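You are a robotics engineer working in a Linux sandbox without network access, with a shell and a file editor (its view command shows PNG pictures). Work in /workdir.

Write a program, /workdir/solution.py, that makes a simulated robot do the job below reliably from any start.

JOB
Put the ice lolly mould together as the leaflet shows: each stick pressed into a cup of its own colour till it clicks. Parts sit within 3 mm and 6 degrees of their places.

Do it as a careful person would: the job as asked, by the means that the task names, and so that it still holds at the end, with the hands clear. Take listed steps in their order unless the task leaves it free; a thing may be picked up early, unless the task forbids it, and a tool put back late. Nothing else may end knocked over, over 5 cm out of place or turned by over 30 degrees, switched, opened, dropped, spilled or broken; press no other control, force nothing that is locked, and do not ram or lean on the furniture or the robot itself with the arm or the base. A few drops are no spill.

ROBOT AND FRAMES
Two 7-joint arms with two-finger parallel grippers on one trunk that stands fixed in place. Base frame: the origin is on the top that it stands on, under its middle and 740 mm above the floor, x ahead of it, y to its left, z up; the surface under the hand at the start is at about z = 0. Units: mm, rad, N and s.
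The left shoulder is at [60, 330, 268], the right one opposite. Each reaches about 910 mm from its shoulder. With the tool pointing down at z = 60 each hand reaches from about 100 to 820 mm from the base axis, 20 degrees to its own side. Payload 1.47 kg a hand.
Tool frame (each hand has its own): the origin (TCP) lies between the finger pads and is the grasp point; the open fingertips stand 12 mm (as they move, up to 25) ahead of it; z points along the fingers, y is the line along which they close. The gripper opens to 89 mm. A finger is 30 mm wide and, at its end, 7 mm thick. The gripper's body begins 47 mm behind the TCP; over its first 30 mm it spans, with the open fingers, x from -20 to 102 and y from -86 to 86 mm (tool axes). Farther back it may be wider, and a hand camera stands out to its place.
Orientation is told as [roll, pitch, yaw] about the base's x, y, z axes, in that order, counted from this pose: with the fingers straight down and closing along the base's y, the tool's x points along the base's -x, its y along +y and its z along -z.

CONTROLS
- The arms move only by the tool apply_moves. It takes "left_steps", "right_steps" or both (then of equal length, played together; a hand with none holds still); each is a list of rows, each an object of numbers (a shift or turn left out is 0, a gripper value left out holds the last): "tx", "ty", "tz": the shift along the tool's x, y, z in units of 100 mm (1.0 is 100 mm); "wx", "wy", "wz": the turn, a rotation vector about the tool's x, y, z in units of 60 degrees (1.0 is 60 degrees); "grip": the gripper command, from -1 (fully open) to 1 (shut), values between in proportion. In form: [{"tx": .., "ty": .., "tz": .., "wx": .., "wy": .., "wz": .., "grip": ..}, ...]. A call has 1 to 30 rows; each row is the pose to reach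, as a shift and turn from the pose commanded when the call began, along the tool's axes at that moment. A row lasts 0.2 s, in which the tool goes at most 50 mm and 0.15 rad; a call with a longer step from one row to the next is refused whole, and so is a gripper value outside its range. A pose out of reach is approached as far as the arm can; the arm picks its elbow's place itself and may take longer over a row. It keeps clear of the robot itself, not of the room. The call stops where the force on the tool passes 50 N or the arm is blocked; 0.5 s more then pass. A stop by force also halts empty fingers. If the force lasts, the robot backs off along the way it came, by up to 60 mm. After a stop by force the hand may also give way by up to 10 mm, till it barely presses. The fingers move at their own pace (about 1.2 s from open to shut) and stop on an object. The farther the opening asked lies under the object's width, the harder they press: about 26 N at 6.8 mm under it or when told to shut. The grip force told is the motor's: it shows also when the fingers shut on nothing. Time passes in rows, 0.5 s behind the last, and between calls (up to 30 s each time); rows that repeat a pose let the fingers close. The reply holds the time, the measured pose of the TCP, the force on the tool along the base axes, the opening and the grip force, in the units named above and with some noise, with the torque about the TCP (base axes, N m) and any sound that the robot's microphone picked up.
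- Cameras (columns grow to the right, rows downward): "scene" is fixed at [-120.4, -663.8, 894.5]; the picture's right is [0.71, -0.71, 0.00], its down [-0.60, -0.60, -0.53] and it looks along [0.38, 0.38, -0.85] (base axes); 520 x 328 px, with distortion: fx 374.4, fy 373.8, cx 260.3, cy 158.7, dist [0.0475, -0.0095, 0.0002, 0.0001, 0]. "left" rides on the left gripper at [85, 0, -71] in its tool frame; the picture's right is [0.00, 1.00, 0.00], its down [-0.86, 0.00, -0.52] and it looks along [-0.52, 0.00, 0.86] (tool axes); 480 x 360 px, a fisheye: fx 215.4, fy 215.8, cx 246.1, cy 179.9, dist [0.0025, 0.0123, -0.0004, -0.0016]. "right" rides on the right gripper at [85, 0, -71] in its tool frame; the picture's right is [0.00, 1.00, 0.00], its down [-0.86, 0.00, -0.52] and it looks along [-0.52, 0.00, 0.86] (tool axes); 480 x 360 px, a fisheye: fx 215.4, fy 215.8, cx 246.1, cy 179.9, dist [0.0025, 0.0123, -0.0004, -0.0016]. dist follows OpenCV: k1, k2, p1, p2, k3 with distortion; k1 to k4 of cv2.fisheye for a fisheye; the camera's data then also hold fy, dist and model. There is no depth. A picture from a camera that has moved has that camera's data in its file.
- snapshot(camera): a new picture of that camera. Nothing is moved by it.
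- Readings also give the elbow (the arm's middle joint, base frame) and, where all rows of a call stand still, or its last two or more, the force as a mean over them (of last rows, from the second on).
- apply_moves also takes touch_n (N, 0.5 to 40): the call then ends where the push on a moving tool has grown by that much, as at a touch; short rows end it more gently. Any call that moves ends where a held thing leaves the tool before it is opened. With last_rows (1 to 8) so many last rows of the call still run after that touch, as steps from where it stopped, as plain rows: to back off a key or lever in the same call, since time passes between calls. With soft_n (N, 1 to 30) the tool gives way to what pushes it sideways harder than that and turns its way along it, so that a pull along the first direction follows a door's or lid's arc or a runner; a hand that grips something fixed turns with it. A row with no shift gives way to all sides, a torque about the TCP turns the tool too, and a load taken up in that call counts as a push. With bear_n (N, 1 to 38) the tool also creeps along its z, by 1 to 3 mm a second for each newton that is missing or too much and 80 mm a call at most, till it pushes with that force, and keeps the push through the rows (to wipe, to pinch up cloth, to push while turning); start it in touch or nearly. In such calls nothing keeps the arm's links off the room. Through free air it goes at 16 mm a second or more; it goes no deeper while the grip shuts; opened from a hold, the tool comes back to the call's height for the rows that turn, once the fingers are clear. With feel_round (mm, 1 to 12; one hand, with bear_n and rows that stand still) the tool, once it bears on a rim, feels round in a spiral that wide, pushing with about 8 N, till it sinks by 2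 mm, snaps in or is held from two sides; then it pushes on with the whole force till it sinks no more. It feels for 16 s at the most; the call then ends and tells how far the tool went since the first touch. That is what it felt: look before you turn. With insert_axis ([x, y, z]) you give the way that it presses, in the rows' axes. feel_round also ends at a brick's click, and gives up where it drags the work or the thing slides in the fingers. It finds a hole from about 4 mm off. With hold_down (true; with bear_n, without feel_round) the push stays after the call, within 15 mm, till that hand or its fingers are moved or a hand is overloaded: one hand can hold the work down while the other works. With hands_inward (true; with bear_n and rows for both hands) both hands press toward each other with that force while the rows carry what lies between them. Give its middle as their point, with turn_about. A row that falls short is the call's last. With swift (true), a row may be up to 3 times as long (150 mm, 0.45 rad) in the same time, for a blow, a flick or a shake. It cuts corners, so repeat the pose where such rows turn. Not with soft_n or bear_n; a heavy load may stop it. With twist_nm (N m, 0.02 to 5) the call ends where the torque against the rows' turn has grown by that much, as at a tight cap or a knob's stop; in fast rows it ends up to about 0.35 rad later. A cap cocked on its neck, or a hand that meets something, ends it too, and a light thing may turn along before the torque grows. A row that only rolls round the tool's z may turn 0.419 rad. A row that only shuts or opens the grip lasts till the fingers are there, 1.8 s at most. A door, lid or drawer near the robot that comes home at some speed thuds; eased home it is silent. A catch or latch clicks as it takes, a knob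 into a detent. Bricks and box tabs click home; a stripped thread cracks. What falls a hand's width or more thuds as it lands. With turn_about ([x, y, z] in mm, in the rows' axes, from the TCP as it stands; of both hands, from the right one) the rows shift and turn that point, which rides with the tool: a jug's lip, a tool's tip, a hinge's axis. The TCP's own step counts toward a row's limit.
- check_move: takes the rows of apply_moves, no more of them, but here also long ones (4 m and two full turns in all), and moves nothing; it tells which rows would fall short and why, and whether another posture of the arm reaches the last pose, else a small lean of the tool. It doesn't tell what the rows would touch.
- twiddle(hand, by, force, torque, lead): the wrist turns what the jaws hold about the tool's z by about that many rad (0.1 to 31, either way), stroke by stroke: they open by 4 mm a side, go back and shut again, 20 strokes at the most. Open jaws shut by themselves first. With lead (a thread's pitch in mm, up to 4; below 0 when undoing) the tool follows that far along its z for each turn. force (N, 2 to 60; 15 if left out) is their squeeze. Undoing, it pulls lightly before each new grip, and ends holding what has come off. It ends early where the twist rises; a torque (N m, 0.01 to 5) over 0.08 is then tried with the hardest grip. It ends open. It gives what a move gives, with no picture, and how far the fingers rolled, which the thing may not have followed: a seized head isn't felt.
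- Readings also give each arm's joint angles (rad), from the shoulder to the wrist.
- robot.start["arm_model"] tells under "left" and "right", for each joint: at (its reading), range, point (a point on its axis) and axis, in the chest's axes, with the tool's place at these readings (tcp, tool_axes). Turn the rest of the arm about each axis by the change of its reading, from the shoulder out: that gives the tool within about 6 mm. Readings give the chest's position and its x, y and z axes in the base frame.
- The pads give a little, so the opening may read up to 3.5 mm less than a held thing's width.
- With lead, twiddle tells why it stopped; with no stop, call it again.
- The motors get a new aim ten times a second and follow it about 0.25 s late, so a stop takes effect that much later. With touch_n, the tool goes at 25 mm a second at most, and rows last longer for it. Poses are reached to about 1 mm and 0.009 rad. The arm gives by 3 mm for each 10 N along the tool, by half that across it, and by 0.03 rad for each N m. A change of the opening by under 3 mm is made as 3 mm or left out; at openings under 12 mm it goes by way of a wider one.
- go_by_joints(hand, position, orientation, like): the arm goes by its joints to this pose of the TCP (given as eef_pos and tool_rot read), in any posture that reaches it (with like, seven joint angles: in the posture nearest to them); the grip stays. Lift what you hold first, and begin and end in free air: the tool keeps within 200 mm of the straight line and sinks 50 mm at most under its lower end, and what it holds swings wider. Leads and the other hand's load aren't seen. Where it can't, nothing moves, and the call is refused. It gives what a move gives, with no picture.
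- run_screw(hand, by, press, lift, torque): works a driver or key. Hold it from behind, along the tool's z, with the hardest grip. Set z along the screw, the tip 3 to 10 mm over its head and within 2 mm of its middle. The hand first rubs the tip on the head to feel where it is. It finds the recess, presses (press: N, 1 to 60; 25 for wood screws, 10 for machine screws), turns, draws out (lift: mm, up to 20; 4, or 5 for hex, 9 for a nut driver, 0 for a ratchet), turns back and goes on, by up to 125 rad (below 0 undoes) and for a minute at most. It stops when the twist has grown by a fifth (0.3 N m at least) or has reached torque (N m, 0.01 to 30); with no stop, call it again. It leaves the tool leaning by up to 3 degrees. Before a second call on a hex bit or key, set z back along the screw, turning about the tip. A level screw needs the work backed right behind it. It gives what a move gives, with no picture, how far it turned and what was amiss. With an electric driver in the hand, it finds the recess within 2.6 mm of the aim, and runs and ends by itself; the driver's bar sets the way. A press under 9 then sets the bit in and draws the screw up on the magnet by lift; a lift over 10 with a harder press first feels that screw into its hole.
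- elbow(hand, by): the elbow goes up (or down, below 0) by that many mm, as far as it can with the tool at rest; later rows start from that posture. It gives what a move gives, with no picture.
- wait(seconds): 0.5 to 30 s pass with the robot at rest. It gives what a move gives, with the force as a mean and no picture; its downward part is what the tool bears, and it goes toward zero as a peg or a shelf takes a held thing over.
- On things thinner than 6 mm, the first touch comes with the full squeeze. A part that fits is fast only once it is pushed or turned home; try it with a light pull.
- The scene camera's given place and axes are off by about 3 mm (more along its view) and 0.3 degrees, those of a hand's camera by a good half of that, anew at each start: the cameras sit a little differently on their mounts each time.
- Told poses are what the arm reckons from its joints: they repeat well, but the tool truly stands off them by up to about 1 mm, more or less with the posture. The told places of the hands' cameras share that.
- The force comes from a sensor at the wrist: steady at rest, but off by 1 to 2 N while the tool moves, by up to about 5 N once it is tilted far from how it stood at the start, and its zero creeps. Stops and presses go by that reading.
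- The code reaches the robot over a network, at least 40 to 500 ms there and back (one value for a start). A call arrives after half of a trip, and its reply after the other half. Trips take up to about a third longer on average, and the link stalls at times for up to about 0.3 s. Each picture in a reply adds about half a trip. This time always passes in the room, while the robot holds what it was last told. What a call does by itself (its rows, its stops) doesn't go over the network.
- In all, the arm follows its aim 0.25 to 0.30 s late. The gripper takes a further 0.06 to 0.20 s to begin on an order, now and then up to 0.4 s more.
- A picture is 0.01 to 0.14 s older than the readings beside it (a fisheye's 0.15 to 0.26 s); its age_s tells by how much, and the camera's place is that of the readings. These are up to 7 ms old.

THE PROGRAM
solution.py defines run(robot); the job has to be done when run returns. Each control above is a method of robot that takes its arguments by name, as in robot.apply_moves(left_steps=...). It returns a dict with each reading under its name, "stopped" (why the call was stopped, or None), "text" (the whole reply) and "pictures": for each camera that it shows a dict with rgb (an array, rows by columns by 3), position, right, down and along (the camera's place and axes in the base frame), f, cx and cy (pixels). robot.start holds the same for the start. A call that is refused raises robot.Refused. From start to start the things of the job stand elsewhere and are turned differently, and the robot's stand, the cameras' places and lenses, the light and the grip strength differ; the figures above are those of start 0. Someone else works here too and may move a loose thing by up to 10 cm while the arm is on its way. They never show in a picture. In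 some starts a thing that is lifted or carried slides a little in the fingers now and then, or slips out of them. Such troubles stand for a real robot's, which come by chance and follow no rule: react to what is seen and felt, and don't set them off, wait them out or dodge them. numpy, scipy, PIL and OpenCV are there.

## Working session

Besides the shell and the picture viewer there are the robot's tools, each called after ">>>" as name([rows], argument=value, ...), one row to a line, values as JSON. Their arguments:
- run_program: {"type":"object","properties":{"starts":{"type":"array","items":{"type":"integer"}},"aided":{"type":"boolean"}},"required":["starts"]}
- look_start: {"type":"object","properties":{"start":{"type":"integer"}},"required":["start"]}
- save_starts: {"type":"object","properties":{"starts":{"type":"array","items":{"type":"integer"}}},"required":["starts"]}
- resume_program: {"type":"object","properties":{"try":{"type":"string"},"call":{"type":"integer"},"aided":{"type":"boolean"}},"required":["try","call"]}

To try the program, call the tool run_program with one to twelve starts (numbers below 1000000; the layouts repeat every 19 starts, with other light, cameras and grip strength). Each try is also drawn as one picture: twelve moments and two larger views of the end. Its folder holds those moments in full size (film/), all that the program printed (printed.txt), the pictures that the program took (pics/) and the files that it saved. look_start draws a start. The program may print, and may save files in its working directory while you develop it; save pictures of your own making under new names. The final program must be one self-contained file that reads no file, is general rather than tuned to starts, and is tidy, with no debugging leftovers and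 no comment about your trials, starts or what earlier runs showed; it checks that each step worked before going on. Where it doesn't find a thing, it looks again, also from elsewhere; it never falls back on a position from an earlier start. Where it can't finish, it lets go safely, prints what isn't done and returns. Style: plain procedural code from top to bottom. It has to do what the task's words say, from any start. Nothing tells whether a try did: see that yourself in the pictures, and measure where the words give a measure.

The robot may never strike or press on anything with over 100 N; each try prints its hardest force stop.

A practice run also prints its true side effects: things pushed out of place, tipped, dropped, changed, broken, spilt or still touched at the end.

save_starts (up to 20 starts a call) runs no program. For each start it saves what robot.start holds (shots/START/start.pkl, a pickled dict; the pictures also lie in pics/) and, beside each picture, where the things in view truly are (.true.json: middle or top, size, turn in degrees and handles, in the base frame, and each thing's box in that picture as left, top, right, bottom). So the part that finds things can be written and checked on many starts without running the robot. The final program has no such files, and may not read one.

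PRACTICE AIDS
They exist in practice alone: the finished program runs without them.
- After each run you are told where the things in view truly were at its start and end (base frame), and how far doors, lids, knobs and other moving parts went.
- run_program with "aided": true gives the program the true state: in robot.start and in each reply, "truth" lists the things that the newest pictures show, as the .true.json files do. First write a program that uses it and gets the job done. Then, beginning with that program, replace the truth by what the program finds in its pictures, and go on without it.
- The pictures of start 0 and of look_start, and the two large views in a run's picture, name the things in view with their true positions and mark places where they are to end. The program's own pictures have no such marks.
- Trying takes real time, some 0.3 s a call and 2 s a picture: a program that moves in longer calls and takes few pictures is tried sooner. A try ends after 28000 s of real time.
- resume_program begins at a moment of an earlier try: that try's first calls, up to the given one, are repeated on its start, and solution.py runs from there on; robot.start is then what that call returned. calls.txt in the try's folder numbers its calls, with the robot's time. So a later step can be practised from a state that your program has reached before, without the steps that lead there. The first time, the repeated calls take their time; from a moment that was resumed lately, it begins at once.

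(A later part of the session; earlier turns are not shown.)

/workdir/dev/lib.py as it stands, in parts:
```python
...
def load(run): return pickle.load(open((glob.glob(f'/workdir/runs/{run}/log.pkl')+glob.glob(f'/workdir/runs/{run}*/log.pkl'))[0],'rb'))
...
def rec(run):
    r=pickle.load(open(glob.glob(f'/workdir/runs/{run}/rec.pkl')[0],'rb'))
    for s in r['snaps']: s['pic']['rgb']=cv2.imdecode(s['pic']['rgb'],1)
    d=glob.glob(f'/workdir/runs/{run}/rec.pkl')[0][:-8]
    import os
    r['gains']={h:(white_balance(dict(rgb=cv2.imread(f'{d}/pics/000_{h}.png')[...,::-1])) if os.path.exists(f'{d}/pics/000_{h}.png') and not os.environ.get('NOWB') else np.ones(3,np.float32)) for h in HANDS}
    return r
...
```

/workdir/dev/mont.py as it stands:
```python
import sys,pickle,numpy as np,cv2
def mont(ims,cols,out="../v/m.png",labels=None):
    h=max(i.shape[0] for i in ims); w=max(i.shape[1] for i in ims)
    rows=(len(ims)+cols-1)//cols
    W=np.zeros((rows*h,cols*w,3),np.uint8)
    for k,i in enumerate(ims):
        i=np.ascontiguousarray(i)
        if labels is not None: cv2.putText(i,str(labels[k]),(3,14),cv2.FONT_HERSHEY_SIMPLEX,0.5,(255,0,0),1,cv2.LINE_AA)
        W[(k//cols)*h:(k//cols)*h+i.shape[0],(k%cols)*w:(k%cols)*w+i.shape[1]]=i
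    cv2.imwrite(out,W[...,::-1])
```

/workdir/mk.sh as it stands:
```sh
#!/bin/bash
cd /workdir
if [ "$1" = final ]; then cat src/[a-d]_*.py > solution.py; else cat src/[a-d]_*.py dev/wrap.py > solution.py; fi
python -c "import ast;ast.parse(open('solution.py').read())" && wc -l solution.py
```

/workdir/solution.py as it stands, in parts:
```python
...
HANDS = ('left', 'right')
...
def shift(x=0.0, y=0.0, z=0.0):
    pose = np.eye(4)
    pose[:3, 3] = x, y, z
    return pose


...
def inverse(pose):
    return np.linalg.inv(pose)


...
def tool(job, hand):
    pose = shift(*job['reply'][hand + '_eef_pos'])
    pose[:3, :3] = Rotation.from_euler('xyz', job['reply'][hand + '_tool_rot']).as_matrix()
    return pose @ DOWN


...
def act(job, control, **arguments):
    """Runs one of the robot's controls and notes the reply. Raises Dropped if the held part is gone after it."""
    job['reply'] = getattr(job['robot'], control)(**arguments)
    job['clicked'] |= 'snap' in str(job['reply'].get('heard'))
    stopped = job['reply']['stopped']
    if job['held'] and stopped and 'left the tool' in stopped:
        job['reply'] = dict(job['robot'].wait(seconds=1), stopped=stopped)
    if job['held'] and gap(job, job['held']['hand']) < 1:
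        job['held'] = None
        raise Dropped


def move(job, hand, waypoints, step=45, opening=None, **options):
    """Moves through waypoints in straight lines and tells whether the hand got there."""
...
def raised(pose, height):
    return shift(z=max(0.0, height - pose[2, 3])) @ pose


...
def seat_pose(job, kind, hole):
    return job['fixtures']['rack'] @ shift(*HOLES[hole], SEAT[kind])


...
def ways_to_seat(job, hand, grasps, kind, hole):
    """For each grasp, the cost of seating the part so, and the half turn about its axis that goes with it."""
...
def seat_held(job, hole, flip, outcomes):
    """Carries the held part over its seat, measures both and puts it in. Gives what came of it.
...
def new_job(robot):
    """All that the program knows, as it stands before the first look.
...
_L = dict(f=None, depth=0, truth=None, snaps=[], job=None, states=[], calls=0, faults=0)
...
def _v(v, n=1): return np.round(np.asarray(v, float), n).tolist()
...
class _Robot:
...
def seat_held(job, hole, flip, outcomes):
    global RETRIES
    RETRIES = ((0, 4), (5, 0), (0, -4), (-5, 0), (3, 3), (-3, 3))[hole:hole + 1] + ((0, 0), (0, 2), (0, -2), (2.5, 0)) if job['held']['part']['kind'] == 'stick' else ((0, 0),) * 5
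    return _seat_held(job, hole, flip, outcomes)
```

```bash
cd /workdir/dev; python - <<'E'
from lib import *
def show(run,c0,c1,col):
    r=rec(run); print('==',run)
    for i,s in enumerate(r['snaps']):
        if c0<=s['calls']<=c1:
            print(i,s['hand'],s['calls'],np.round(s['tool'][:3,3]),[(t['name'][-5:],t['centre'],t.get('tilt'),t.get('yaw')) for t in s['truth'] if 'centre' in t and col in t['name'] and t['centre'][1]>-320 and t['centre'][0]>255])
show('037_start171',244,262,'green')
show('037_start171',278,350,'orange')
show('037_start171',1050,1100,'orange')
show('037_start175',313,366,'purple')
E
grep -n "" ../runs/037_start175/log.txt | awk '/ c32[3-9] | c3[3-6][0-9] /' | sed 's/  */ /g' | cut -c1-230; grep -E "c(49[5-9]|5[0-9][0-9]|[6-9][0-9][0-9]|10[0-9][0-9]) ?" ../runs/037_start171/log.txt | grep -E " off |snap|press_home|reseat|fill" | sed 's/  */ /g' | cut -c1-150 | head -60
```

```text
== 037_start171
50 right 244 [296. -76. 177.] [('y cup', [295.0, -78.0, 46.0], 0, 95.0), ('stick', [296.0, -77.0, 138.0], 1, 96.0)]
51 right 252 [299. -78. 170.] [('y cup', [296.0, -78.0, 46.0], 0, 96.0), ('stick', [300.0, -78.0, 135.0], 0, 96.0)]
52 right 262 [ 283. -346.  179.] [('y cup', [297.0, -78.0, 46.0], 0, 95.0), ('stick', [297.0, -78.0, 75.0], 0, 96.0)]
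== 037_start171
56 right 279 [ 304. -138.  177.] [('y cup', [303.0, -139.0, 46.0], 0, 95.0), ('stick', [303.0, -139.0, 137.0], 0, -84.0)]
57 right 291 [ 396. -387.  179.] [('y cup', [304.0, -140.0, 46.0], 0, 95.0), ('stick', [305.0, -145.0, 79.0], 9, -84.0)]
58 right 294 [ 405. -441.  179.] [('y cup', [304.0, -140.0, 46.0], 0, 95.0), ('stick', [305.0, -145.0, 79.0], 9, -84.0)]
59 right 297 [ 322. -406.  169.] [('y cup', [304.0, -140.0, 46.0], 0, 95.0), ('stick', [305.0, -145.0, 79.0], 9, -84.0)]
60 right 302 [ 322. -405.  184.] [('y cup', [304.0, -140.0, 46.0], 0, 95.0), ('stick', [305.0, -145.0, 79.0], 9, -84.0)]
61 right 305 [ 309. -200.  177.] [('y cup', [304.0, -140.0, 46.0], 0, 95.0), ('stick', [305.0, -145.0, 79.0], 9, -84.0)]
62 right 329 [ 303. -113.  179.] [('y cup', [306.0, -141.0, 46.0], 0, 95.0), ('stick', [307.0, -145.0, 79.0], 9, -84.0)]
63 right 335 [ 387. -101.  180.] [('y cup', [306.0, -141.0, 46.0], 0, 95.0), ('stick', [307.0, -145.0, 79.0], 9, -84.0)]
64 right 338 [ 336. -218.  179.] [('y cup', [306.0, -141.0, 46.0], 0, 95.0), ('stick', [307.0, -145.0, 79.0], 9, -84.0)]
65 right 341 [ 293. -214.  179.] [('y cup', [306.0, -141.0, 46.0], 0, 95.0), ('stick', [307.0, -145.0, 79.0], 9, -84.0)]
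66 right 344 [ 296. -244.  179.] [('y cup', [306.0, -141.0, 46.0], 0, 95.0), ('stick', [307.0, -145.0, 79.0], 9, -84.0)]
67 right 347 [ 197. -150.  178.] [('y cup', [306.0, -141.0, 46.0], 0, 95.0), ('stick', [307.0, -145.0, 79.0], 9, -84.0)]
== 037_start171
190 right 1052 [220. -82. 179.] [('y cup', [318.0, -161.0, 46.0], 0, 96.0), ('stick', [318.0, -162.0, 77.0], 4, -84.0)]
191 left 1062 [ 255. -166.  195.] [('y cup', [318.0, -161.0, 46.0], 0, 96.0), ('stick', [318.0, -162.0, 77.0], 4, -84.0)]
192 left 1067 [ 255. -165.  206.] [('y cup', [256.0, -167.0, 135.0], 1, 96.0), ('y cup', [319.0, -161.0, 46.0], 0, 96.0), ('stick', [319.0, -161.0, 77.0], 4, -84.0), ('stick', [256.0, -167.0, 168.0], 3, -84.0)]
193 left 1070 [ 255. -167.  180.] [('y cup', [319.0, -161.0, 46.0], 0, 96.0), ('stick', [319.0, -161.0, 77.0], 4, -84.0)]
== 037_start175
62 right 314 [ 266. -261.  181.] [('y cup', [320.0, -131.0, 46.0], 0, -140.0), ('y cup', [266.0, -260.0, 46.0], 0, -140.0), ('stick', [266.0, -261.0, 131.0], 2, 40.0)]
63 right 334 [ 351. -299.  178.] [('y cup', [321.0, -131.0, 46.0], 0, -139.0), ('y cup', [266.0, -261.0, 46.0], 0, -140.0), ('stick', [267.0, -261.0, 77.0], 3, 40.0)]
64 right 337 [ 346. -223.  179.] [('y cup', [321.0, -131.0, 46.0], 0, -139.0), ('y cup', [266.0, -261.0, 46.0], 0, -140.0), ('stick', [267.0, -261.0, 77.0], 3, 40.0)]
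65 right 340 [ 299. -339.  179.] [('y cup', [321.0, -131.0, 46.0], 0, -139.0), ('y cup', [266.0, -261.0, 46.0], 0, -140.0), ('stick', [267.0, -261.0, 77.0], 3, 40.0)]
66 right 343 [ 272. -326.  179.] [('y cup', [321.0, -131.0, 46.0], 0, -139.0), ('y cup', [266.0, -261.0, 46.0], 0, -140.0), ('stick', [267.0, -261.0, 77.0], 3, 40.0)]
67 right 346 [ 268. -261.  198.] [('y cup', [321.0, -131.0, 46.0], 0, -139.0), ('y cup', [266.0, -261.0, 46.0], 0, -140.0), ('stick', [267.0, -261.0, 77.0], 3, 40.0)]
68 right 351 [ 267. -259.  212.] [('y cup', [321.0, -132.0, 46.0], 0, -140.0), ('y cup', [266.0, -262.0, 136.0], 1, -141.0), ('stick', [266.0, -261.0, 168.0], 3, 39.0)]
69 right 355 [ 269. -260.  202.] [('y cup', [321.0, -132.0, 46.0], 0, -140.0), ('y cup', [267.0, -261.0, 126.0], 3, 40.0), ('stick', [269.0, -260.0, 158.0], 0, -140.0)]
129: 522.4 c323 press_stick -> left in the cup rack [293.3, -196.6] y-140.0 ERR[0.3, -0.6] 0.0
130: 522.4 c323 seat_held -> LEFT IN THE CUP
131: 522.4 c323 fill -> LEFT IN THE CUP
132: 522.4 c323 fill stick 2 purple S42
133: 526.7 c327 stop: stopped in row 15 (right hand): the force on the tool changed by as mu [([267.0, -261.1, 148.0], [0.5, 0.6, 0.8])]
134: 530.5 c327 off [0.6, -0.1, 5.8] F [0.5, 0.6, 0.8]
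135: 534.9 c330 off [2.0, 0.1, 5.8] F [2.1, 0.4, 7.9]
136: 536.3 c331 press_home -> on the rim rack [293.3, -196.6] y-140.0 ERR[0.3, -0.6] 0.0
137: 549.8 c343 look_closely -> right [266.0, -261.0, 33.0] views 2 P66 loose 4 pu-cup[262.0, -263.0, 61.0] t11 y42 sup0.93 sc276 ERR[-4.4, -1.5, 15.4] dt11 dy2 S43
138: 549.8 c343 pick_up right cost 2.6 w8 z[0.0, 0.0, -1.0] tip[0.0, 0.0, 62.0] spare 22 skew 0
139: 565.5 c348 close_on -> True gap 8.1 off [0.4, -0.1, -0.2]
140: 568.2 c351 see_held -> right pu-stick[266.0, -261.0, 147.0] t3 y-141 sup0.47 sc19 ERR[0.4, -0.3, -21.0] dt0 dy0 w8 z[-0.0, 0.0, -1.0] tip[1.5, 0.2, 82.8] gap 8.1 P68 S44
141: 575.2 c355 see_held -> right pu-stick[268.0, -261.0, 138.0] t0 y40 sup0.63 sc17 ERR[-1.1, -1.2, -20.2] dt0 dy0 w8 z[-0.0, 0.0, -1.0] tip[1.7, 0.1, 82.1] gap 8.1 P69 S45
142: 576.8 c357 sound: None snap [([266.2, -257.0, 152.3], [1.4, 0.0, -0.3])]
143: 579.4 c357 off [0.2, -0.9, 12.5] F [1.4, 0.0, -0.3]
144: 585.6 c361 off [3.9, 1.8, -28.5] F [2.8, 2.7, 10.3]
145: 590.0 c364 press_stick -> left in the cup rack [294.1, -196.0] y-139.9 ERR[0.1, 0.0] 0.1
146: 590.0 c364 seat_held -> LEFT IN THE CUP
147: 590.0 c364 reseat_stick -> left in the cup rack [294.1, -196.0] y-139.9 ERR[0.1, 0.0] 0.1
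148: 590.0 c364 fill -> LEFT IN THE CUP
149: 590.0 c364 fill stick 2 purple S46
150: 590.0 c365 check: right hand would fall short: row 5, 6, 7 (row 5: the arm would meet the robot's body; short by 1.0 mm and 0.349 rad; another posture of the arm reaches the last pose)
151: 590.0 c366 check: right hand would fall short: row 5, 6, 7, 8, 9 (row 5: the arm would meet the robot's body; short by 0.0 mm and 0.087 rad; another posture of the arm reaches the last pose)
1043.5 c495 off [0.5, -0.1, 4.8] F [-0.2, -0.4, 1.2]
1049.1 c498 off [2.2, -1.7, 4.6] F [-1.1, 4.0, 16.8]
1050.9 c499 press_home -> on the rim rack [278.9, -152.0] y-84.3 ERR[0.9, -0.0] -0.3
1097.9 c524 reseat_stick -> not found rack [278.8, -152.1] y-84.3 ERR[-0.2, -0.1] -0.3
1097.9 c524 fill -> NOT FOUND
1152.1 c554 fill stick 1 orange S55
1181.8 c562 off [0.7, -0.3, 4.8] F [-0.1, -0.2, 1.2]
1187.3 c565 off [2.2, -1.6, 4.4] F [-2.8, 4.3, 17.9]
1189.1 c566 press_home -> on the rim rack [279.2, -152.3] y-84.5 ERR[0.2, -0.3] -0.5
1236.4 c591 reseat_stick -> not found rack [279.2, -152.6] y-84.4 ERR[0.2, 0.4] -0.4
1236.4 c591 fill -> NOT FOUND
1289.9 c621 fill stick 1 orange S58
1321.3 c629 off [0.1, -0.0, 4.8] F [-0.7, 0.0, 1.4]
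1326.8 c632 off [2.3, -3.1, 4.4] F [-1.7, 1.5, 17.9]
1328.6 c633 press_home -> on the rim rack [279.8, -152.9] y-84.4 ERR[0.8, 0.1] -0.4
1375.2 c658 reseat_stick -> not found rack [281.1, -156.0] y-84.4 ERR[0.1, 0.0] 0.6
1375.2 c658 fill -> NOT FOUND
1428.1 c688 fill stick 1 orange S61
1458.4 c696 off [0.7, 0.6, 4.7] F [-0.5, 0.0, 1.2]
1464.0 c699 off [2.6, -1.5, 4.5] F [-1.6, 3.0, 17.4]
1465.8 c700 press_home -> on the rim rack [281.9, -155.9] y-84.5 ERR[0.9, 0.1] 0.5
1512.2 c725 reseat_stick -> not found rack [281.5, -156.5] y-84.5 ERR[-0.5, -0.5] 0.5
1512.2 c725 fill -> NOT FOUND
1558.0 c750 fill stick 1 orange S64
1590.2 c758 off [1.0, -0.1, 4.9] F [-0.3, -0.6, 1.5]
1595.7 c761 off [2.6, -1.8, 4.8] F [-2.4, 4.0, 17.3]
1597.5 c762 press_home -> on the rim rack [282.3, -157.1] y-84.5 ERR[0.3, -1.1] 0.5
1647.3 c792 reseat_stick -> not found rack [282.3, -157.1] y-84.6 ERR[0.3, -0.1] 0.4
1647.3 c792 fill -> NOT FOUND
1703.7 c823 fill stick 4 orange S67
1734.6 c833 off [0.5, 0.1, -5.7] F [0.0, -0.5, 0.7]
1736.4 c834 press_home -> empty rack [282.8, -157.2] y-84.7 ERR[0.8, -0.2] 0.3
1772.7 c850 close_on -> True gap 10.7 off [0.8, 1.0, -0.0]
1801.5 c864 close_on -> True gap 8.0 off [0.1, 0.3, 0.1]
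1821.0 c875 off [-0.1, 0.4, 11.9] F [0.0, -0.1, 1.4]
1829.0 c879 off [1.2, -5.3, 0.2] F [0.7, -3.7, 14.0]
1834.6 c882 fill -> LEFT IN THE CUP
1834.6 c882 fill stick 5 green S74
1866.2 c895 close_on -> True gap 48.1 off [0.2, -0.5, 0.2]
1895.0 c909 close_on -> True gap 8.0 off [0.6, 0.2, 0.3]
1915.3 c920 off [0.5, 0.6, 11.7] F [0.1, -0.7, 1.5]
1917.8 c922 sound: None snap [([259.7, -225.1, 113.6], [-2.3, 4.6, 23.3])]
1926.8 c926 fill -> seated
1926.8 c926 fill stick 3 purple S81
1968.2 c945 close_on -> True gap 10.7 off [-0.5, -0.3, 0.8]
1995.2 c958 close_on -> True gap 8.0 off [0.7, -0.0, 0.3]
2014.5 c969 off [0.7, -0.5, 12.2] F [0.0, -0.7, 0.6]
2022.3 c973 off [0.5, -3.7, 2.6] F [0.6, -3.4, 9.1]
2029.7 c977 off [-0.6, 0.8, 11.4] F [-0.2, -0.9, 0.5]
2032.1 c979 sound: None snap [([248.4, -103.0, 111.8], [-2.3, 4.2, 22.0])]
2041.0 c983 fill -> seated
2041.0 c983 fill stick 4 orange S89
2050.3 c987 off [-0.2, -0.7, 6.2] F [-0.2, -0.5, 1.7]
2055.8 c990 off [1.3, -3.7, 5.8] F [-0.2, -0.1, 17.0]
2057.6 c991 press_home -> on the rim rack [284.6, -156.6] y-84.5 ERR[1.6, -0.6] 0.5
2095.6 c1007 close_on -> True gap 8.0 off [-0.8, -0.0, -0.1]
2115.9 c1018 off [0.3, 0.5, 11.5] F [-1.3, 0.6, 0.0]
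2123.7 c1022 off [2.0, 0.5, -2.8] F [0.3, 1.5, 7.7]
2128.9 c1025 reseat_stick -> left in the cup rack [284.9, -159.0] y-84.3 ERR[-0.1, 1.0] -0.3
2128.9 c1025fill -> LEFT IN THE CUP
```

```bash
cd /workdir; python - <<'E'
import pickle
r=pickle.load(open('/workdir/runs/037_start182/rec.pkl','rb'))
print([(i,s['calls']) for i,s in enumerate(r['states']) if 205<s['calls']<220])
i=[i for i,s in enumerate(r['states']) if s['calls']==215][0]
pickle.dump(r['states'][i],open('dev/st182.pkl','wb'))
E
sed -n '212,218p' runs/037_start182/calls.txt
./mk.sh; cat >> solution.py <<'E'

def run(robot):
    robot.start.setdefault('arm_model', _MODEL)
    for h in HANDS:
        if h not in robot.start['pictures']: robot.start['pictures'][h] = robot.snapshot(camera=h)['pictures'][h]
    _L['f'] = open('log.txt', 'w')
    R = _Robot(robot)
    job = new_job(R); _L['job'] = job
    import pickle
    st = pickle.load(open('/workdir/dev/st182.pkl','rb'))
    job.update(st['job']); job['reply'] = robot.wait(seconds=0.5)
    hand = job['held']['hand']
    def truth():
        t = robot.snapshot(camera=hand)['truth']
        return [(x['name'][-5:], x['centre'], x.get('tilt')) for x in t if 'centre' in x and ('rack' in x['name'] or ('green' in x['name'] and np.hypot(x['centre'][0] - 273, x['centre'][1] + 149) < 20))]
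    def probe(job, seat):
        seat = seat_pose(job, 'stick', 0) @ FLIP[0]
        goal = seat @ job['held']['grasp']['pose']
        move(job, hand, [shift(z=62) @ goal]); move(job, hand, [shift(z=12) @ goal], step=5, touch_n=6)
        for off in ((0,0),(0,1.5),(0,-1.5),(0,2.5),(0,-2.5),(0,3.5),(0,-3.5),(2,0),(-2,0),(3,0),(-3,0),(4.5,0),(-4.5,0),(2,2),(-2,-2),(0,0)):
            aim = seat @ shift(*off) @ job['held']['grasp']['pose']
            move(job, hand, [raised(tool(job, hand), aim[2, 3] + 10), shift(z=10) @ aim], step=4)
            t0 = job['reply']['time']
            move(job, hand, [shift(z=2) @ aim], step=1, touch_n=2.5)
            d = (inverse(seat) @ tool(job, hand) @ inverse(job['held']['grasp']['pose']))[:3, 3]
            print(off, _v(d), job['reply'][hand + '_ft_force'], str(job['reply']['stopped'])[:18], job['reply'].get('heard'), round(job['reply']['time'] - t0, 1), truth())
        for z in (1, 0, -1, -2, -3):
            move(job, hand, [shift(z=-1) @ tool(job, hand)])
            print(z, round(tool(job, hand)[2, 3] - goal[2, 3], 1), job['reply'][hand + '_ft_force'], job['reply'].get('heard'), truth())
        return 'x'
    globals()['press_stick'] = probe
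    costs, flips = ways_to_seat(job, hand, [job['held']['grasp']], 'stick', 0)
    FLIP = [flips[costs.argmin()]]
    print(seat_held(job, 0, FLIP[0], []))
E
```

```text
[(27, 212), (28, 215)]
212 425.6 s snapshot
213 426.4 s check_move
214 429.0 s apply_moves
215 429.5 s snapshot
216 430.9 s apply_moves
217 433.9 s apply_moves
218 436.3 s apply_moves
1806 solution.py
```

>>> resume_program(try="037_start182", call=214, aided=true)

```text
start 182: the program ran to its end; ended at 531 s after 64 calls; force stops 0; side effects: lolly stick3 is still touched; picture: runs/038_start182/film.png
truly, at the start (base frame, mm): lolly rack middle [251.0, -215.0, 30.0], turned -81.0 degrees; purple lolly cup middle [242.0, -27.0, 46.0], turned -90.0 degrees; orange lolly cup middle [385.0, 31.0, 38.0], turned 147.0 degrees; green lolly cup middle [284.0, 51.0, 46.0], turned -78.0 degrees; green lolly cup middle [300.0, -58.0, 46.0], turned -68.0 degrees; orange lolly cup middle [382.0, -58.0, 38.0], turned -113.0 degrees; purple lolly cup middle [322.0, 117.0, 46.0], turned -90.0 degrees; purple lolly stick middle [322.0, -455.0, 55.0], turned -90.0 degrees; orange lolly stick middle [242.0, -383.0, 55.0], turned -90.0 degrees; green lolly stick middle [229.0, -597.0, 18.0], turned -113.0 degrees; green lolly stick middle [322.0, -383.0, 55.0], turned -90.0 degrees; orange lolly stick middle [291.0, -550.0, 26.0], turned -131.0 degrees; purple lolly stick middle [242.0, -455.0, 55.0], turned -90.0 degrees; lolly mould leaflet middle [558.0, -146.0, 133.0], turned -86.0 degrees; blue school t-shirt middle [500.0, 224.0, 32.0], its own corners (two of the hem, then the upper outer ends) [[421.0, 220.0, 1.0], [493.0, 228.0, 1.0], [549.0, 126.0, 1.0], [445.0, 301.0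, 1.0]], the middle of its top edge [584.0, 202.0, 5.0], 20% lying open; lolly cup board middle [282.0, 45.0, 4.0], turned -90.0 degrees
truly, at the end (base frame, mm): lolly rack middle [251.0, -215.0, 30.0], turned -81.0 degrees; purple lolly cup middle [211.0, -159.0, 46.0], turned -81.0 degrees; orange lolly cup middle [221.0, -221.0, 46.0], turned -81.0 degrees; green lolly cup middle [273.0, -149.0, 46.0], turned -81.0 degrees; green lolly cup middle [230.0, -282.0, 46.0], turned -81.0 degrees; orange lolly cup middle [282.0, -210.0, 46.0], turned -81.0 degrees; purple lolly cup middle [292.0, -272.0, 46.0], turned -81.0 degrees; purple lolly stick middle [322.0, -455.0, 55.0], turned -90.0 degrees; green lolly stick middle [273.0, -149.0, 75.0], turned -81.0 degrees; lolly cup board middle [282.0, 45.0, 4.0], turned -90.0 degrees; lolly mould leaflet middle [558.0, -146.0, 133.0], turned -86.0 degrees; lolly stick board middle [282.0, -455.0, 28.0], turned -90.0 degrees; blue school t-shirt middle [500.0, 224.0, 32.0], its own corners (two of the hem, then the upper outer ends) [[421.0, 220.0, 1.0], [493.0, 228.0, 1.0], [549.0, 126.0, 1.0], [445.0, 301.0, 1.0]], the middle of its top edge [584.0, 202.0, 5.0], 20% lying open
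, ('y cup', [269.0, -149.0, 46.0], 0), ('stick', [270.0, -149.0, 78.0], 0)]
(0, -3.5) [-0.5, -3.8, 2.4] [-0.1, -0.2, 0.8] None None 2.6 [(' rack', [253.0, -214.0, 30.0], 0), ('y cup', [276.0, -148.0, 46.0], 0), ('stick', [276.0, -149.0, 78.0], 0)]
(2, 0) [2.0, 0.5, 2.1] [0.3, -0.4, 0.6] None None 2.6 [(' rack', [251.0, -213.0, 30.0], 0), ('y cup', [272.0, -146.0, 46.0], 0), ('stick', [272.0, -147.0, 78.0], 0)]
(-2, 0) [-2.2, -0.4, 2.1] [-0.1, 0.0, 0.5] stopped in row 9 ( None 3.1 [(' rack', [251.0, -216.0, 30.0], 0), ('y cup', [273.0, -151.0, 46.0], 0), ('stick', [273.0, -151.0, 78.0], 0)]
(3, 0) [3.7, -0.2, 2.2] [0.2, -0.5, 1.0] None None 2.8 [(' rack', [251.0, -212.0, 30.0], 0), ('y cup', [272.0, -145.0, 46.0], 0), ('stick', [273.0, -145.0, 78.0], 1)]
(-3, 0) [-3.1, -0.2, 2.1] [0.2, -0.3, 0.7] stopped in row 9 ( None 3.1 [(' rack', [251.0, -217.0, 30.0], 0), ('y cup', [273.0, -151.0, 46.0], 0), ('stick', [274.0, -152.0, 78.0], 1)]
(4.5, 0) [4.5, 0.0, 2.8] [0.6, -0.6, 0.1] None None 2.8 [(' rack', [251.0, -211.0, 30.0], 0), ('y cup', [272.0, -144.0, 46.0], 1), ('stick', [272.0, -144.0, 79.0], 1)]
(-4.5, 0) [-4.9, 0.2, 2.1] [0.4, -0.6, 0.7] None None 2.9 [(' rack', [251.0, -219.0, 30.0], 0), ('y cup', [273.0, -153.0, 46.0], 0), ('stick', [273.0, -153.0, 78.0], 1)]
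(2, 2) [2.3, 1.3, 2.2] [0.5, -0.5, 0.0] None None 2.6 [(' rack', [250.0, -213.0, 30.0], 0), ('y cup', [271.0, -146.0, 46.0], 0), ('stick', [271.0, -147.0, 78.0], 0)]
(-2, -2) [-1.8, -1.9, 2.3] [0.0, -0.4, 1.0] None None 2.8 [(' rack', [252.0, -215.0, 30.0], 0), ('y cup', [275.0, -150.0, 46.0], 0), ('stick', [275.0, -150.0, 78.0], 1)]
(0, 0) [-0.6, -0.2, 2.2] [0.3, -0.5, 0.2] None None 2.6 [(' rack', [251.0, -216.0, 30.0], 0), ('y cup', [273.0, -149.0, 46.0], 0), ('stick', [273.0, -149.0, 78.0], 1)]
1 2.1 [-0.4, -1.0, 2.3] None [(' rack', [251.0, -216.0, 30.0], 0), ('y cup', [273.0, -149.0, 46.0], 0), ('stick', [273.0, -149.0, 78.0], 1)]
0 1.4 [-0.7, -1.8, 4.9] None [(' rack', [251.0, -215.0, 30.0], 0), ('y cup', [273.0, -149.0, 46.0], 0), ('stick', [273.0, -149.0, 78.0], 0)]
-1 0.1 [-0.7, -1.0, 5.2] snap [(' rack', [251.0, -215.0, 30.0], 0), ('y cup', [273.0, -149.0, 46.0], 0), ('stick', [273.0, -149.0, 76.0], 0)]
-2 -0.1 [1.1, -1.9, 4.7] None [(' rack', [251.0, -215.0, 30.0], 0), ('y cup', [273.0, -149.0, 46.0], 0), ('stick', [273.0, -149.0, 76.0], 0)]
-3 -0.7 [-1.8, -2.0, 6.7] None [(' rack', [251.0, -215.0, 30.0], 0), ('y cup', [273.0, -149.0, 46.0], 0), ('stick', [273.0, -149.0, 75.0], 0)]
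x
```

```bash
cd /workdir; cut -c1-210 runs/038_start182/printed.txt | head -8
```

```text
(0, 0) [0.5, -0.5, 2.4] [1.6, -0.1, 5.4] None None 3.2 [(' rack', [251.0, -214.0, 30.0], 0), ('y cup', [273.0, -148.0, 46.0], 0), ('stick', [273.0, -148.0, 79.0], 1)]
(0, 1.5) [0.3, 1.2, 2.7] [0.5, -0.5, 0.5] stopped in row 6 ( None 2.6 [(' rack', [250.0, -215.0, 30.0], 0), ('y cup', [271.0, -148.0, 46.0], 0), ('stick', [271.0, -149.0, 79.0], 0)]
(0, -1.5) [-0.4, -2.0, 2.2] [0.2, -0.5, 0.6] stopped in row 8 ( None 2.9 [(' rack', [252.0, -214.0, 30.0], 0), ('y cup', [275.0, -148.0, 46.0], 0), ('stick', [275.0, -149.0, 78.0], 1)]
(0, 2.5) [-0.1, 2.6, 2.3] [0.4, -0.3, 0.8] stopped in row 9 ( None 3.2 [(' rack', [249.0, -215.0, 30.0], 0), ('y cup', [270.0, -149.0, 46.0], 0), ('stick', [270.0, -149.0, 78.0], 1)]
(0, -2.5) [-0.0, -2.3, 2.4] [-0.4, -0.2, 1.1] None None 2.7 [(' rack', [252.0, -214.0, 30.0], 0), ('y cup', [275.0, -148.0, 46.0], 0), ('stick', [275.0, -148.0, 78.0], 1)]
(0, 3.5) [-0.0, 3.4, 2.2] [0.2, -0.1, 0.2] None None 2.7 [(' rack', [248.0, -215.0, 30.0], 0), ('y cup', [269.0, -149.0, 46.0], 0), ('stick', [270.0, -149.0, 78.0], 0)]
(0, -3.5) [-0.5, -3.8, 2.4] [-0.1, -0.2, 0.8] None None 2.6 [(' rack', [253.0, -214.0, 30.0], 0), ('y cup', [276.0, -148.0, 46.0], 0), ('stick', [276.0, -149.0, 78.0], 0)]
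(2, 0) [2.0, 0.5, 2.1] [0.3, -0.4, 0.6] None None 2.6 [(' rack', [251.0, -213.0, 30.0], 0), ('y cup', [272.0, -146.0, 46.0], 0), ('stick', [272.0, -147.0, 78.0], 0)]
```

```bash
cd /workdir; python - <<'E'
s=open('solution.py').read()
s=s.replace("((0,0),(0,1.5),(0,-1.5),(0,2.5),(0,-2.5),(0,3.5),(0,-3.5),(2,0),(-2,0),(3,0),(-3,0),(4.5,0),(-4.5,0),(2,2),(-2,-2),(0,0))","((0,5),(0,-5),(6,0),(-6,0),(0,4),(0,-4),(4.5,0),(-4.5,0),(3,3),(-3,-3),(0,3),(0,-3),(3,0),(-3,0),(2,2),(-2,-2),(0,2),(0,-2),(0,0))")
s=s.replace("move(job, hand, [shift(z=2) @ aim], step=1, touch_n=2.5)","move(job, hand, [shift(z=4) @ aim], step=1, touch_n=2.5)")
s=s.replace("for z in (1, 0, -1, -2, -3):","for z in range(7):")
s=s.replace("print(off, _v(d), job['reply'][hand + '_ft_force'], str(job['reply']['stopped'])[:18], job['reply'].get('heard'), round(job['reply']['time'] - t0, 1), truth())","print(off, _v(d), job['reply'][hand + '_ft_force'], str(job['reply']['stopped'])[8:16], [(c[:3], t) if n == 'stick' else c[:2] if n != 'y cup' else c for n, c, t in truth()])")
s=s.replace("job['reply'].get('heard'), truth())","job['reply'].get('heard'))")
open('solution.py','w').write(s)
E
```

```text
(no output)
```

>>> resume_program(try="037_start182", call=214, aided=true)

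```text
start 182: the program ran to its end; ended at 539 s after 70 calls; force stops 0; side effects: lolly stick3 is still touched; picture: runs/039_start182/film.png
truly, at the start (base frame, mm): lolly rack middle [251.0, -215.0, 30.0], turned -81.0 degrees; purple lolly cup middle [242.0, -27.0, 46.0], turned -90.0 degrees; orange lolly cup middle [385.0, 31.0, 38.0], turned 147.0 degrees; green lolly cup middle [284.0, 51.0, 46.0], turned -78.0 degrees; green lolly cup middle [300.0, -58.0, 46.0], turned -68.0 degrees; orange lolly cup middle [382.0, -58.0, 38.0], turned -113.0 degrees; purple lolly cup middle [322.0, 117.0, 46.0], turned -90.0 degrees; purple lolly stick middle [322.0, -455.0, 55.0], turned -90.0 degrees; orange lolly stick middle [242.0, -383.0, 55.0], turned -90.0 degrees; green lolly stick middle [229.0, -597.0, 18.0], turned -113.0 degrees; green lolly stick middle [322.0, -383.0, 55.0], turned -90.0 degrees; orange lolly stick middle [291.0, -550.0, 26.0], turned -131.0 degrees; purple lolly stick middle [242.0, -455.0, 55.0], turned -90.0 degrees; lolly mould leaflet middle [558.0, -146.0, 133.0], turned -86.0 degrees; blue school t-shirt middle [500.0, 224.0, 32.0], its own corners (two of the hem, then the upper outer ends) [[421.0, 220.0, 1.0], [493.0, 228.0, 1.0], [549.0, 126.0, 1.0], [445.0, 301.0, 1.0]], the middle of its top edge [584.0, 202.0, 5.0], 20% lying open; lolly cup board middle [282.0, 45.0, 4.0], turned -90.0 degrees
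truly, at the end (base frame, mm): lolly rack middle [251.0, -214.0, 30.0], turned -80.0 degrees; purple lolly cup middle [210.0, -158.0, 46.0], turned -80.0 degrees; orange lolly cup middle [220.0, -220.0, 46.0], turned -80.0 degrees; green lolly cup middle [273.0, -147.0, 46.0], turned -80.0 degrees; green lolly cup middle [231.0, -280.0, 46.0], turned -80.0 degrees; orange lolly cup middle [282.0, -208.0, 46.0], turned -81.0 degrees; purple lolly cup middle [293.0, -270.0, 46.0], turned -80.0 degrees; purple lolly stick middle [322.0, -455.0, 55.0], turned -90.0 degrees; green lolly stick middle [273.0, -148.0, 76.0], turned -81.0 degrees; lolly cup board middle [282.0, 45.0, 4.0], turned -90.0 degrees; lolly mould leaflet middle [558.0, -146.0, 133.0], turned -86.0 degrees; lolly stick board middle [282.0, -455.0, 28.0], turned -90.0 degrees; blue school t-shirt middle [500.0, 224.0, 32.0], its own corners (two of the hem, then the upper outer ends) [[421.0, 220.0, 1.0], [493.0, 228.0, 1.0], [549.0, 126.0, 1.0], [445.0, 301.0, 1.0]], the middle of its top edge [584.0, 202.0, 5.0], 20% lying open
(0, 5) [0.2, 4.2, 4.1] [1.9, 0.1, 4.8]  [[248.0, -215.0], [268.0, -149.0, 46.0], ([268.0, -150.0, 80.0], 0)]
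(0, -5) [0.3, -4.8, 4.5] [-0.1, -0.8, 0.2]  [[255.0, -213.0], [278.0, -147.0, 46.0], ([278.0, -148.0, 80.0], 0)]
(6, 0) [5.5, -0.3, 3.9] [0.7, -0.3, 0.4]  [[252.0, -209.0], [272.0, -142.0, 46.0], ([272.0, -143.0, 80.0], 0)]
(-6, 0) [-6.5, -0.4, 3.9] [0.4, -0.2, -0.2]  [[252.0, -220.0], [274.0, -154.0, 46.0], ([274.0, -155.0, 80.0], 1)]
(0, 4) [-0.5, 3.9, 4.2] [0.5, 0.1, 0.2]  [[249.0, -215.0], [269.0, -149.0, 46.0], ([269.0, -149.0, 80.0], 1)]
(0, -4) [-0.4, -3.9, 4.0] [-0.1, -0.2, -0.3]  [[254.0, -213.0], [277.0, -147.0, 46.0], ([277.0, -148.0, 80.0], 1)]
(4.5, 0) [4.7, 0.1, 4.1] [0.4, -0.3, -0.4]  [[252.0, -210.0], [272.0, -143.0, 46.0], ([272.0, -144.0, 80.0], 1)]
(-4.5, 0) [-5.0, 0.5, 3.8] [-0.1, 0.0, 0.3]  [[252.0, -218.0], [273.0, -153.0, 46.0], ([273.0, -154.0, 80.0], 0)]
(3, 3) [2.6, 2.9, 4.3] [0.4, 0.1, 0.0]  [[250.0, -212.0], [269.0, -145.0, 46.0], ([270.0, -146.0, 80.0], 1)]
(-3, -3) [-3.1, -2.9, 3.7] [0.3, -0.1, 0.3] in row 6 [[254.0, -216.0], [276.0, -150.0, 46.0], ([276.0, -151.0, 80.0], 0)]
(0, 3) [-0.5, 3.4, 4.4] [0.7, -0.1, -0.2]  [[250.0, -215.0], [270.0, -149.0, 46.0], ([270.0, -150.0, 80.0], 1)]
(0, -3) [0.4, -3.1, 3.6] [0.1, -0.5, 0.1]  [[254.0, -214.0], [276.0, -147.0, 46.0], ([276.0, -148.0, 80.0], 0)]
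(3, 0) [2.7, 0.8, 3.7] [0.3, -0.6, 0.3]  [[252.0, -212.0], [272.0, -145.0, 46.0], ([272.0, -146.0, 80.0], 1)]
(-3, 0) [-3.4, -0.8, 4.4] [0.3, 0.0, 0.0]  [[252.0, -217.0], [274.0, -151.0, 46.0], ([274.0, -152.0, 81.0], 0)]
(2, 2) [1.7, 2.2, 3.9] [0.1, -0.4, -0.1]  [[250.0, -213.0], [270.0, -146.0, 46.0], ([271.0, -147.0, 80.0], 1)]
(-2, -2) [-1.2, -1.4, 3.9] [0.5, 0.0, 0.0]  [[253.0, -214.0], [274.0, -149.0, 46.0], ([275.0, -150.0, 80.0], 1)]
(0, 2) [0.8, 3.6, 4.2] [1.0, -0.2, -0.2]  [[250.0, -215.0], [269.0, -147.0, 46.0], ([270.0, -148.0, 81.0], 1)]
(0, -2) [0.3, -2.2, 3.7] [0.7, -0.2, 0.1]  [[253.0, -213.0], [275.0, -147.0, 46.0], ([275.0, -148.0, 80.0], 0)]
(0, 0) [-0.5, 0.9, 4.0] [0.6, 0.1, -0.1]  [[251.0, -214.0], [272.0, -148.0, 46.0], ([272.0, -149.0, 80.0], 1)]
0 3.5 [0.1, -0.9, 1.3] None
1 3.5 [-0.5, -1.0, 2.8] None
2 3.0 [-1.0, -1.3, 4.8] None
3 2.5 [-0.9, -1.4, 6.1] None
4 2.5 [0.0, -0.9, 6.6] None
5 1.0 [0.4, -0.2, 5.4] None
6 -0.3 [0.7, 0.0, 5.1] snap
x
```

```bash
cd /workdir; sed 's/\.0\b//g' runs/039_start182/printed.txt | cut -c1-170
```

```text
(0, 5) [0.2, 4.2, 4.1] [1.9, 0.1, 4.8]  [[248, -215], [268, -149, 46], ([268, -150, 80], 0)]
(0, -5) [0.3, -4.8, 4.5] [-0.1, -0.8, 0.2]  [[255, -213], [278, -147, 46], ([278, -148, 80], 0)]
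(6, 0) [5.5, -0.3, 3.9] [0.7, -0.3, 0.4]  [[252, -209], [272, -142, 46], ([272, -143, 80], 0)]
(-6, 0) [-6.5, -0.4, 3.9] [0.4, -0.2, -0.2]  [[252, -220], [274, -154, 46], ([274, -155, 80], 1)]
(0, 4) [-0.5, 3.9, 4.2] [0.5, 0.1, 0.2]  [[249, -215], [269, -149, 46], ([269, -149, 80], 1)]
(0, -4) [-0.4, -3.9, 4] [-0.1, -0.2, -0.3]  [[254, -213], [277, -147, 46], ([277, -148, 80], 1)]
(4.5, 0) [4.7, 0.1, 4.1] [0.4, -0.3, -0.4]  [[252, -210], [272, -143, 46], ([272, -144, 80], 1)]
(-4.5, 0) [-5, 0.5, 3.8] [-0.1, 0, 0.3]  [[252, -218], [273, -153, 46], ([273, -154, 80], 0)]
(3, 3) [2.6, 2.9, 4.3] [0.4, 0.1, 0]  [[250, -212], [269, -145, 46], ([270, -146, 80], 1)]
(-3, -3) [-3.1, -2.9, 3.7] [0.3, -0.1, 0.3] in row 6 [[254, -216], [276, -150, 46], ([276, -151, 80], 0)]
(0, 3) [-0.5, 3.4, 4.4] [0.7, -0.1, -0.2]  [[250, -215], [270, -149, 46], ([270, -150, 80], 1)]
(0, -3) [0.4, -3.1, 3.6] [0.1, -0.5, 0.1]  [[254, -214], [276, -147, 46], ([276, -148, 80], 0)]
(3, 0) [2.7, 0.8, 3.7] [0.3, -0.6, 0.3]  [[252, -212], [272, -145, 46], ([272, -146, 80], 1)]
(-3, 0) [-3.4, -0.8, 4.4] [0.3, 0, 0]  [[252, -217], [274, -151, 46], ([274, -152, 81], 0)]
(2, 2) [1.7, 2.2, 3.9] [0.1, -0.4, -0.1]  [[250, -213], [270, -146, 46], ([271, -147, 80], 1)]
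(-2, -2) [-1.2, -1.4, 3.9] [0.5, 0, 0]  [[253, -214], [274, -149, 46], ([275, -150, 80], 1)]
(0, 2) [0.8, 3.6, 4.2] [1, -0.2, -0.2]  [[250, -215], [269, -147, 46], ([270, -148, 81], 1)]
(0, -2) [0.3, -2.2, 3.7] [0.7, -0.2, 0.1]  [[253, -213], [275, -147, 46], ([275, -148, 80], 0)]
(0, 0) [-0.5, 0.9, 4] [0.6, 0.1, -0.1]  [[251, -214], [272, -148, 46], ([272, -149, 80], 1)]
0 3.5 [0.1, -0.9, 1.3] None
1 3.5 [-0.5, -1, 2.8] None
2 3 [-1, -1.3, 4.8] None
3 2.5 [-0.9, -1.4, 6.1] None
4 2.5 [0, -0.9, 6.6] None
5 1 [0.4, -0.2, 5.4] None
6 -0.3 [0.7, 0, 5.1] snap
x
```

```bash
cd /workdir; python - <<'E'
s=open('solution.py').read()
a=s.index("        for off in ((0,5)"); b=s.index("        for z in range(7)")
s=s[:a]+'''        def rel():
            t = truth(); c = [x for x in t if x[0] == 'y cup'][0]; k = [x for x in t if x[0] == 'stick'][0]
            return _v(inverse(seat)[:3, :3] @ (np.array(k[1]) - c[1]), 0), c[1][2], k[2], np.array(c[1])
        for step in (1, 3):
          for off in ((0,3),(0,-3),(3,0),(-3,0),(0,4),(0,-4),(4.5,0),(-4.5,0),(3,3),(-3,-3),(0,5.5),(6,0)):
            move(job, hand, [raised(tool(job, hand), goal[2, 3] + 35)], step=10)
            r0 = rel()
            aim = shift(*(r0[3] - (273, -149, 0))[:2]) @ seat @ shift(*off) @ job['held']['grasp']['pose']
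            move(job, hand, [shift(z=35) @ aim, shift(z=10) @ aim], step=5)
            r1 = rel()
            move(job, hand, [shift(z=3.5) @ aim], step=step, touch_n=5)
            h, F, st = round(tool(job, hand)[2, 3] - goal[2, 3], 1), job['reply'][hand + '_ft_force'], str(job['reply']['stopped'])[8:16]
            r2 = rel()
            print(step, off, 'cupz up', r0[1], 'before', r1[:3], _v(r1[3] - r0[3], 0), 'h', h, F, st, 'after', r2[:3])
'''+s[b:]
open('solution.py','w').write(s)
E
```

```text
(no output)
```

>>> resume_program(try="037_start182", call=214, aided=true)

```text
start 182: the program crashed; ended at 548 s after 82 calls; force stops 0; side effects: lolly stick3 is still touched; picture: runs/040_start182/film.png
truly, at the start (base frame, mm): lolly rack middle [251.0, -215.0, 30.0], turned -81.0 degrees; purple lolly cup middle [242.0, -27.0, 46.0], turned -90.0 degrees; orange lolly cup middle [385.0, 31.0, 38.0], turned 147.0 degrees; green lolly cup middle [284.0, 51.0, 46.0], turned -78.0 degrees; green lolly cup middle [300.0, -58.0, 46.0], turned -68.0 degrees; orange lolly cup middle [382.0, -58.0, 38.0], turned -113.0 degrees; purple lolly cup middle [322.0, 117.0, 46.0], turned -90.0 degrees; purple lolly stick middle [322.0, -455.0, 55.0], turned -90.0 degrees; orange lolly stick middle [242.0, -383.0, 55.0], turned -90.0 degrees; green lolly stick middle [229.0, -597.0, 18.0], turned -113.0 degrees; green lolly stick middle [322.0, -383.0, 55.0], turned -90.0 degrees; orange lolly stick middle [291.0, -550.0, 26.0], turned -131.0 degrees; purple lolly stick middle [242.0, -455.0, 55.0], turned -90.0 degrees; lolly mould leaflet middle [558.0, -146.0, 133.0], turned -86.0 degrees; blue school t-shirt middle [500.0, 224.0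, 32.0], its own corners (two of the hem, then the upper outer ends) [[421.0, 220.0, 1.0], [493.0, 228.0, 1.0], [549.0, 126.0, 1.0], [445.0, 301.0, 1.0]], the middle of its top edge [584.0, 202.0, 5.0], 20% lying open; lolly cup board middle [282.0, 45.0, 4.0], turned -90.0 degrees
truly, at the end (base frame, mm): lolly rack middle [242.0, -202.0, 30.0], turned -77.0 degrees; purple lolly cup middle [198.0, -149.0, 46.0], turned -77.0 degrees; orange lolly cup middle [211.0, -209.0, 46.0], turned -77.0 degrees; green lolly cup middle [259.0, -134.0, 53.0], turned -79.0 degrees; green lolly cup middle [225.0, -270.0, 46.0], turned -77.0 degrees; orange lolly cup middle [273.0, -195.0, 46.0], turned -78.0 degrees; purple lolly cup middle [287.0, -256.0, 46.0], turned -77.0 degrees; purple lolly stick middle [322.0, -455.0, 55.0], turned -90.0 degrees; green lolly stick middle [259.0, -134.0, 87.0], turned -81.0 degrees; lolly cup board middle [282.0, 45.0, 4.0], turned -90.0 degrees; lolly mould leaflet middle [558.0, -146.0, 133.0], turned -86.0 degrees; lolly stick board middle [282.0, -455.0, 28.0], turned -90.0 degrees; blue school t-shirt middle [500.0, 224.0, 32.0], its own corners (two of the hem, then the upper outer ends) [[421.0, 220.0, 1.0], [493.0, 228.0, 1.0], [549.0, 126.0, 1.0], [445.0, 301.0, 1.0]], the middle of its top edge [584.0, 202.0, 5.0], 20% lying open
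ter ([-1.0, -1.0, 34.0], 46.0, 1)
1 (0, -3) cupz up 74.0 before ([0.0, 0.0, 34.0], 52.0, 1) [3.0, 1.0, -22.0] h 4.1 [-0.3, -1.0, 2.6]  after ([0.0, 0.0, 34.0], 46.0, 1)
1 (3, 0) cupz up 76.0 before ([-1.0, 0.0, 35.0], 51.0, 0) [0.0, 4.0, -25.0] h 4.1 [0.0, -0.4, 1.3]  after ([-0.0, -1.0, 34.0], 46.0, 0)
1 (-3, 0) cupz up 75.0 before ([0.0, 0.0, 35.0], 52.0, 1) [1.0, -2.0, -23.0] h 4.1 [0.5, -0.4, 1.7]  after ([0.0, 0.0, 34.0], 46.0, 0)
1 (0, 4) cupz up 76.0 before ([0.0, 0.0, 35.0], 51.0, 1) [-4.0, 0.0, -25.0] h 4.2 [-0.1, -0.7, 0.4]  after ([0.0, 0.0, 34.0], 46.0, 0)
1 (0, -4) cupz up 76.0 before ([0.0, 0.0, 35.0], 52.0, 0) [4.0, 1.0, -24.0] h 4.0 [-0.8, 0.0, 2.8]  after ([0.0, 0.0, 34.0], 46.0, 1)
1 (4.5, 0) cupz up 76.0 before ([0.0, 0.0, 34.0], 52.0, 0) [0.0, 5.0, -24.0] h 3.9 [0.0, -0.3, 1.5]  after ([-1.0, 0.0, 34.0], 46.0, 1)
1 (-4.5, 0) cupz up 76.0 before ([0.0, 0.0, 35.0], 51.0, 1) [0.0, -4.0, -25.0] h 3.8 [-0.1, -0.4, 0.2]  after ([-1.0, 0.0, 34.0], 46.0, 0)
1 (3, 3) cupz up 76.0 before ([0.0, 0.0, 34.0], 52.0, 0) [-3.0, 3.0, -24.0] h 3.9 [0.2, -0.3, 0.7] in row 7 after ([-1.0, 0.0, 34.0], 46.0, 0)
1 (-3, -3) cupz up 77.0 before ([-1.0, 0.0, 34.0], 52.0, 0) [4.0, -1.0, -25.0] h 3.6 [0.3, 0.3, 0.7]  after ([0.0, 0.0, 34.0], 46.0, 1)
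1 (0, 5.5) cupz up 76.0 before ([0.0, 0.0, 34.0], 53.0, 0) [-5.0, 1.0, -23.0] h 3.5 [0.4, -0.1, 0.5] in row 8 after ([0.0, 0.0, 34.0], 46.0, 1)
1 (6, 0) cupz up 77.0 before ([-1.0, 0.0, 34.0], 52.0, 1) [-1.0, 7.0, -25.0] h 3.7 [0.7, -0.6, 0.4]  after ([0.0, 0.0, 34.0], 46.0, 0)
Traceback (most recent call last):
  File "solution.py", line 1847, in run
    print(seat_held(job, 0, FLIP[0], []))
          ~~~~~~~~~^^^^^^^^^^^^^^^^^^^^^
  File "solution.py", line 1718, in g
    try: r = f(*a, **k)
             ~^^^^^^^^^
  File "solution.py", line 1520, in seat_held
    outcome = lower_cup(job, seat) if kind == 'cup' else press_stick(job, seat)
                                                         ~~~~~~~~~~~^^^^^^^^^^^
  File "solution.py", line 1835, in probe
    r1 = rel()
  File "solution.py", line 1827, in rel
    t = truth(); c = [x for x in t if x[0] == 'y cup'][0]; k = [x for x in t if x[0] == 'stick'][0]
                     ~~~~~~~~~~~~~~~~~~~~~~~~~~~~~~~~~^^^
IndexError: list index out of range
```

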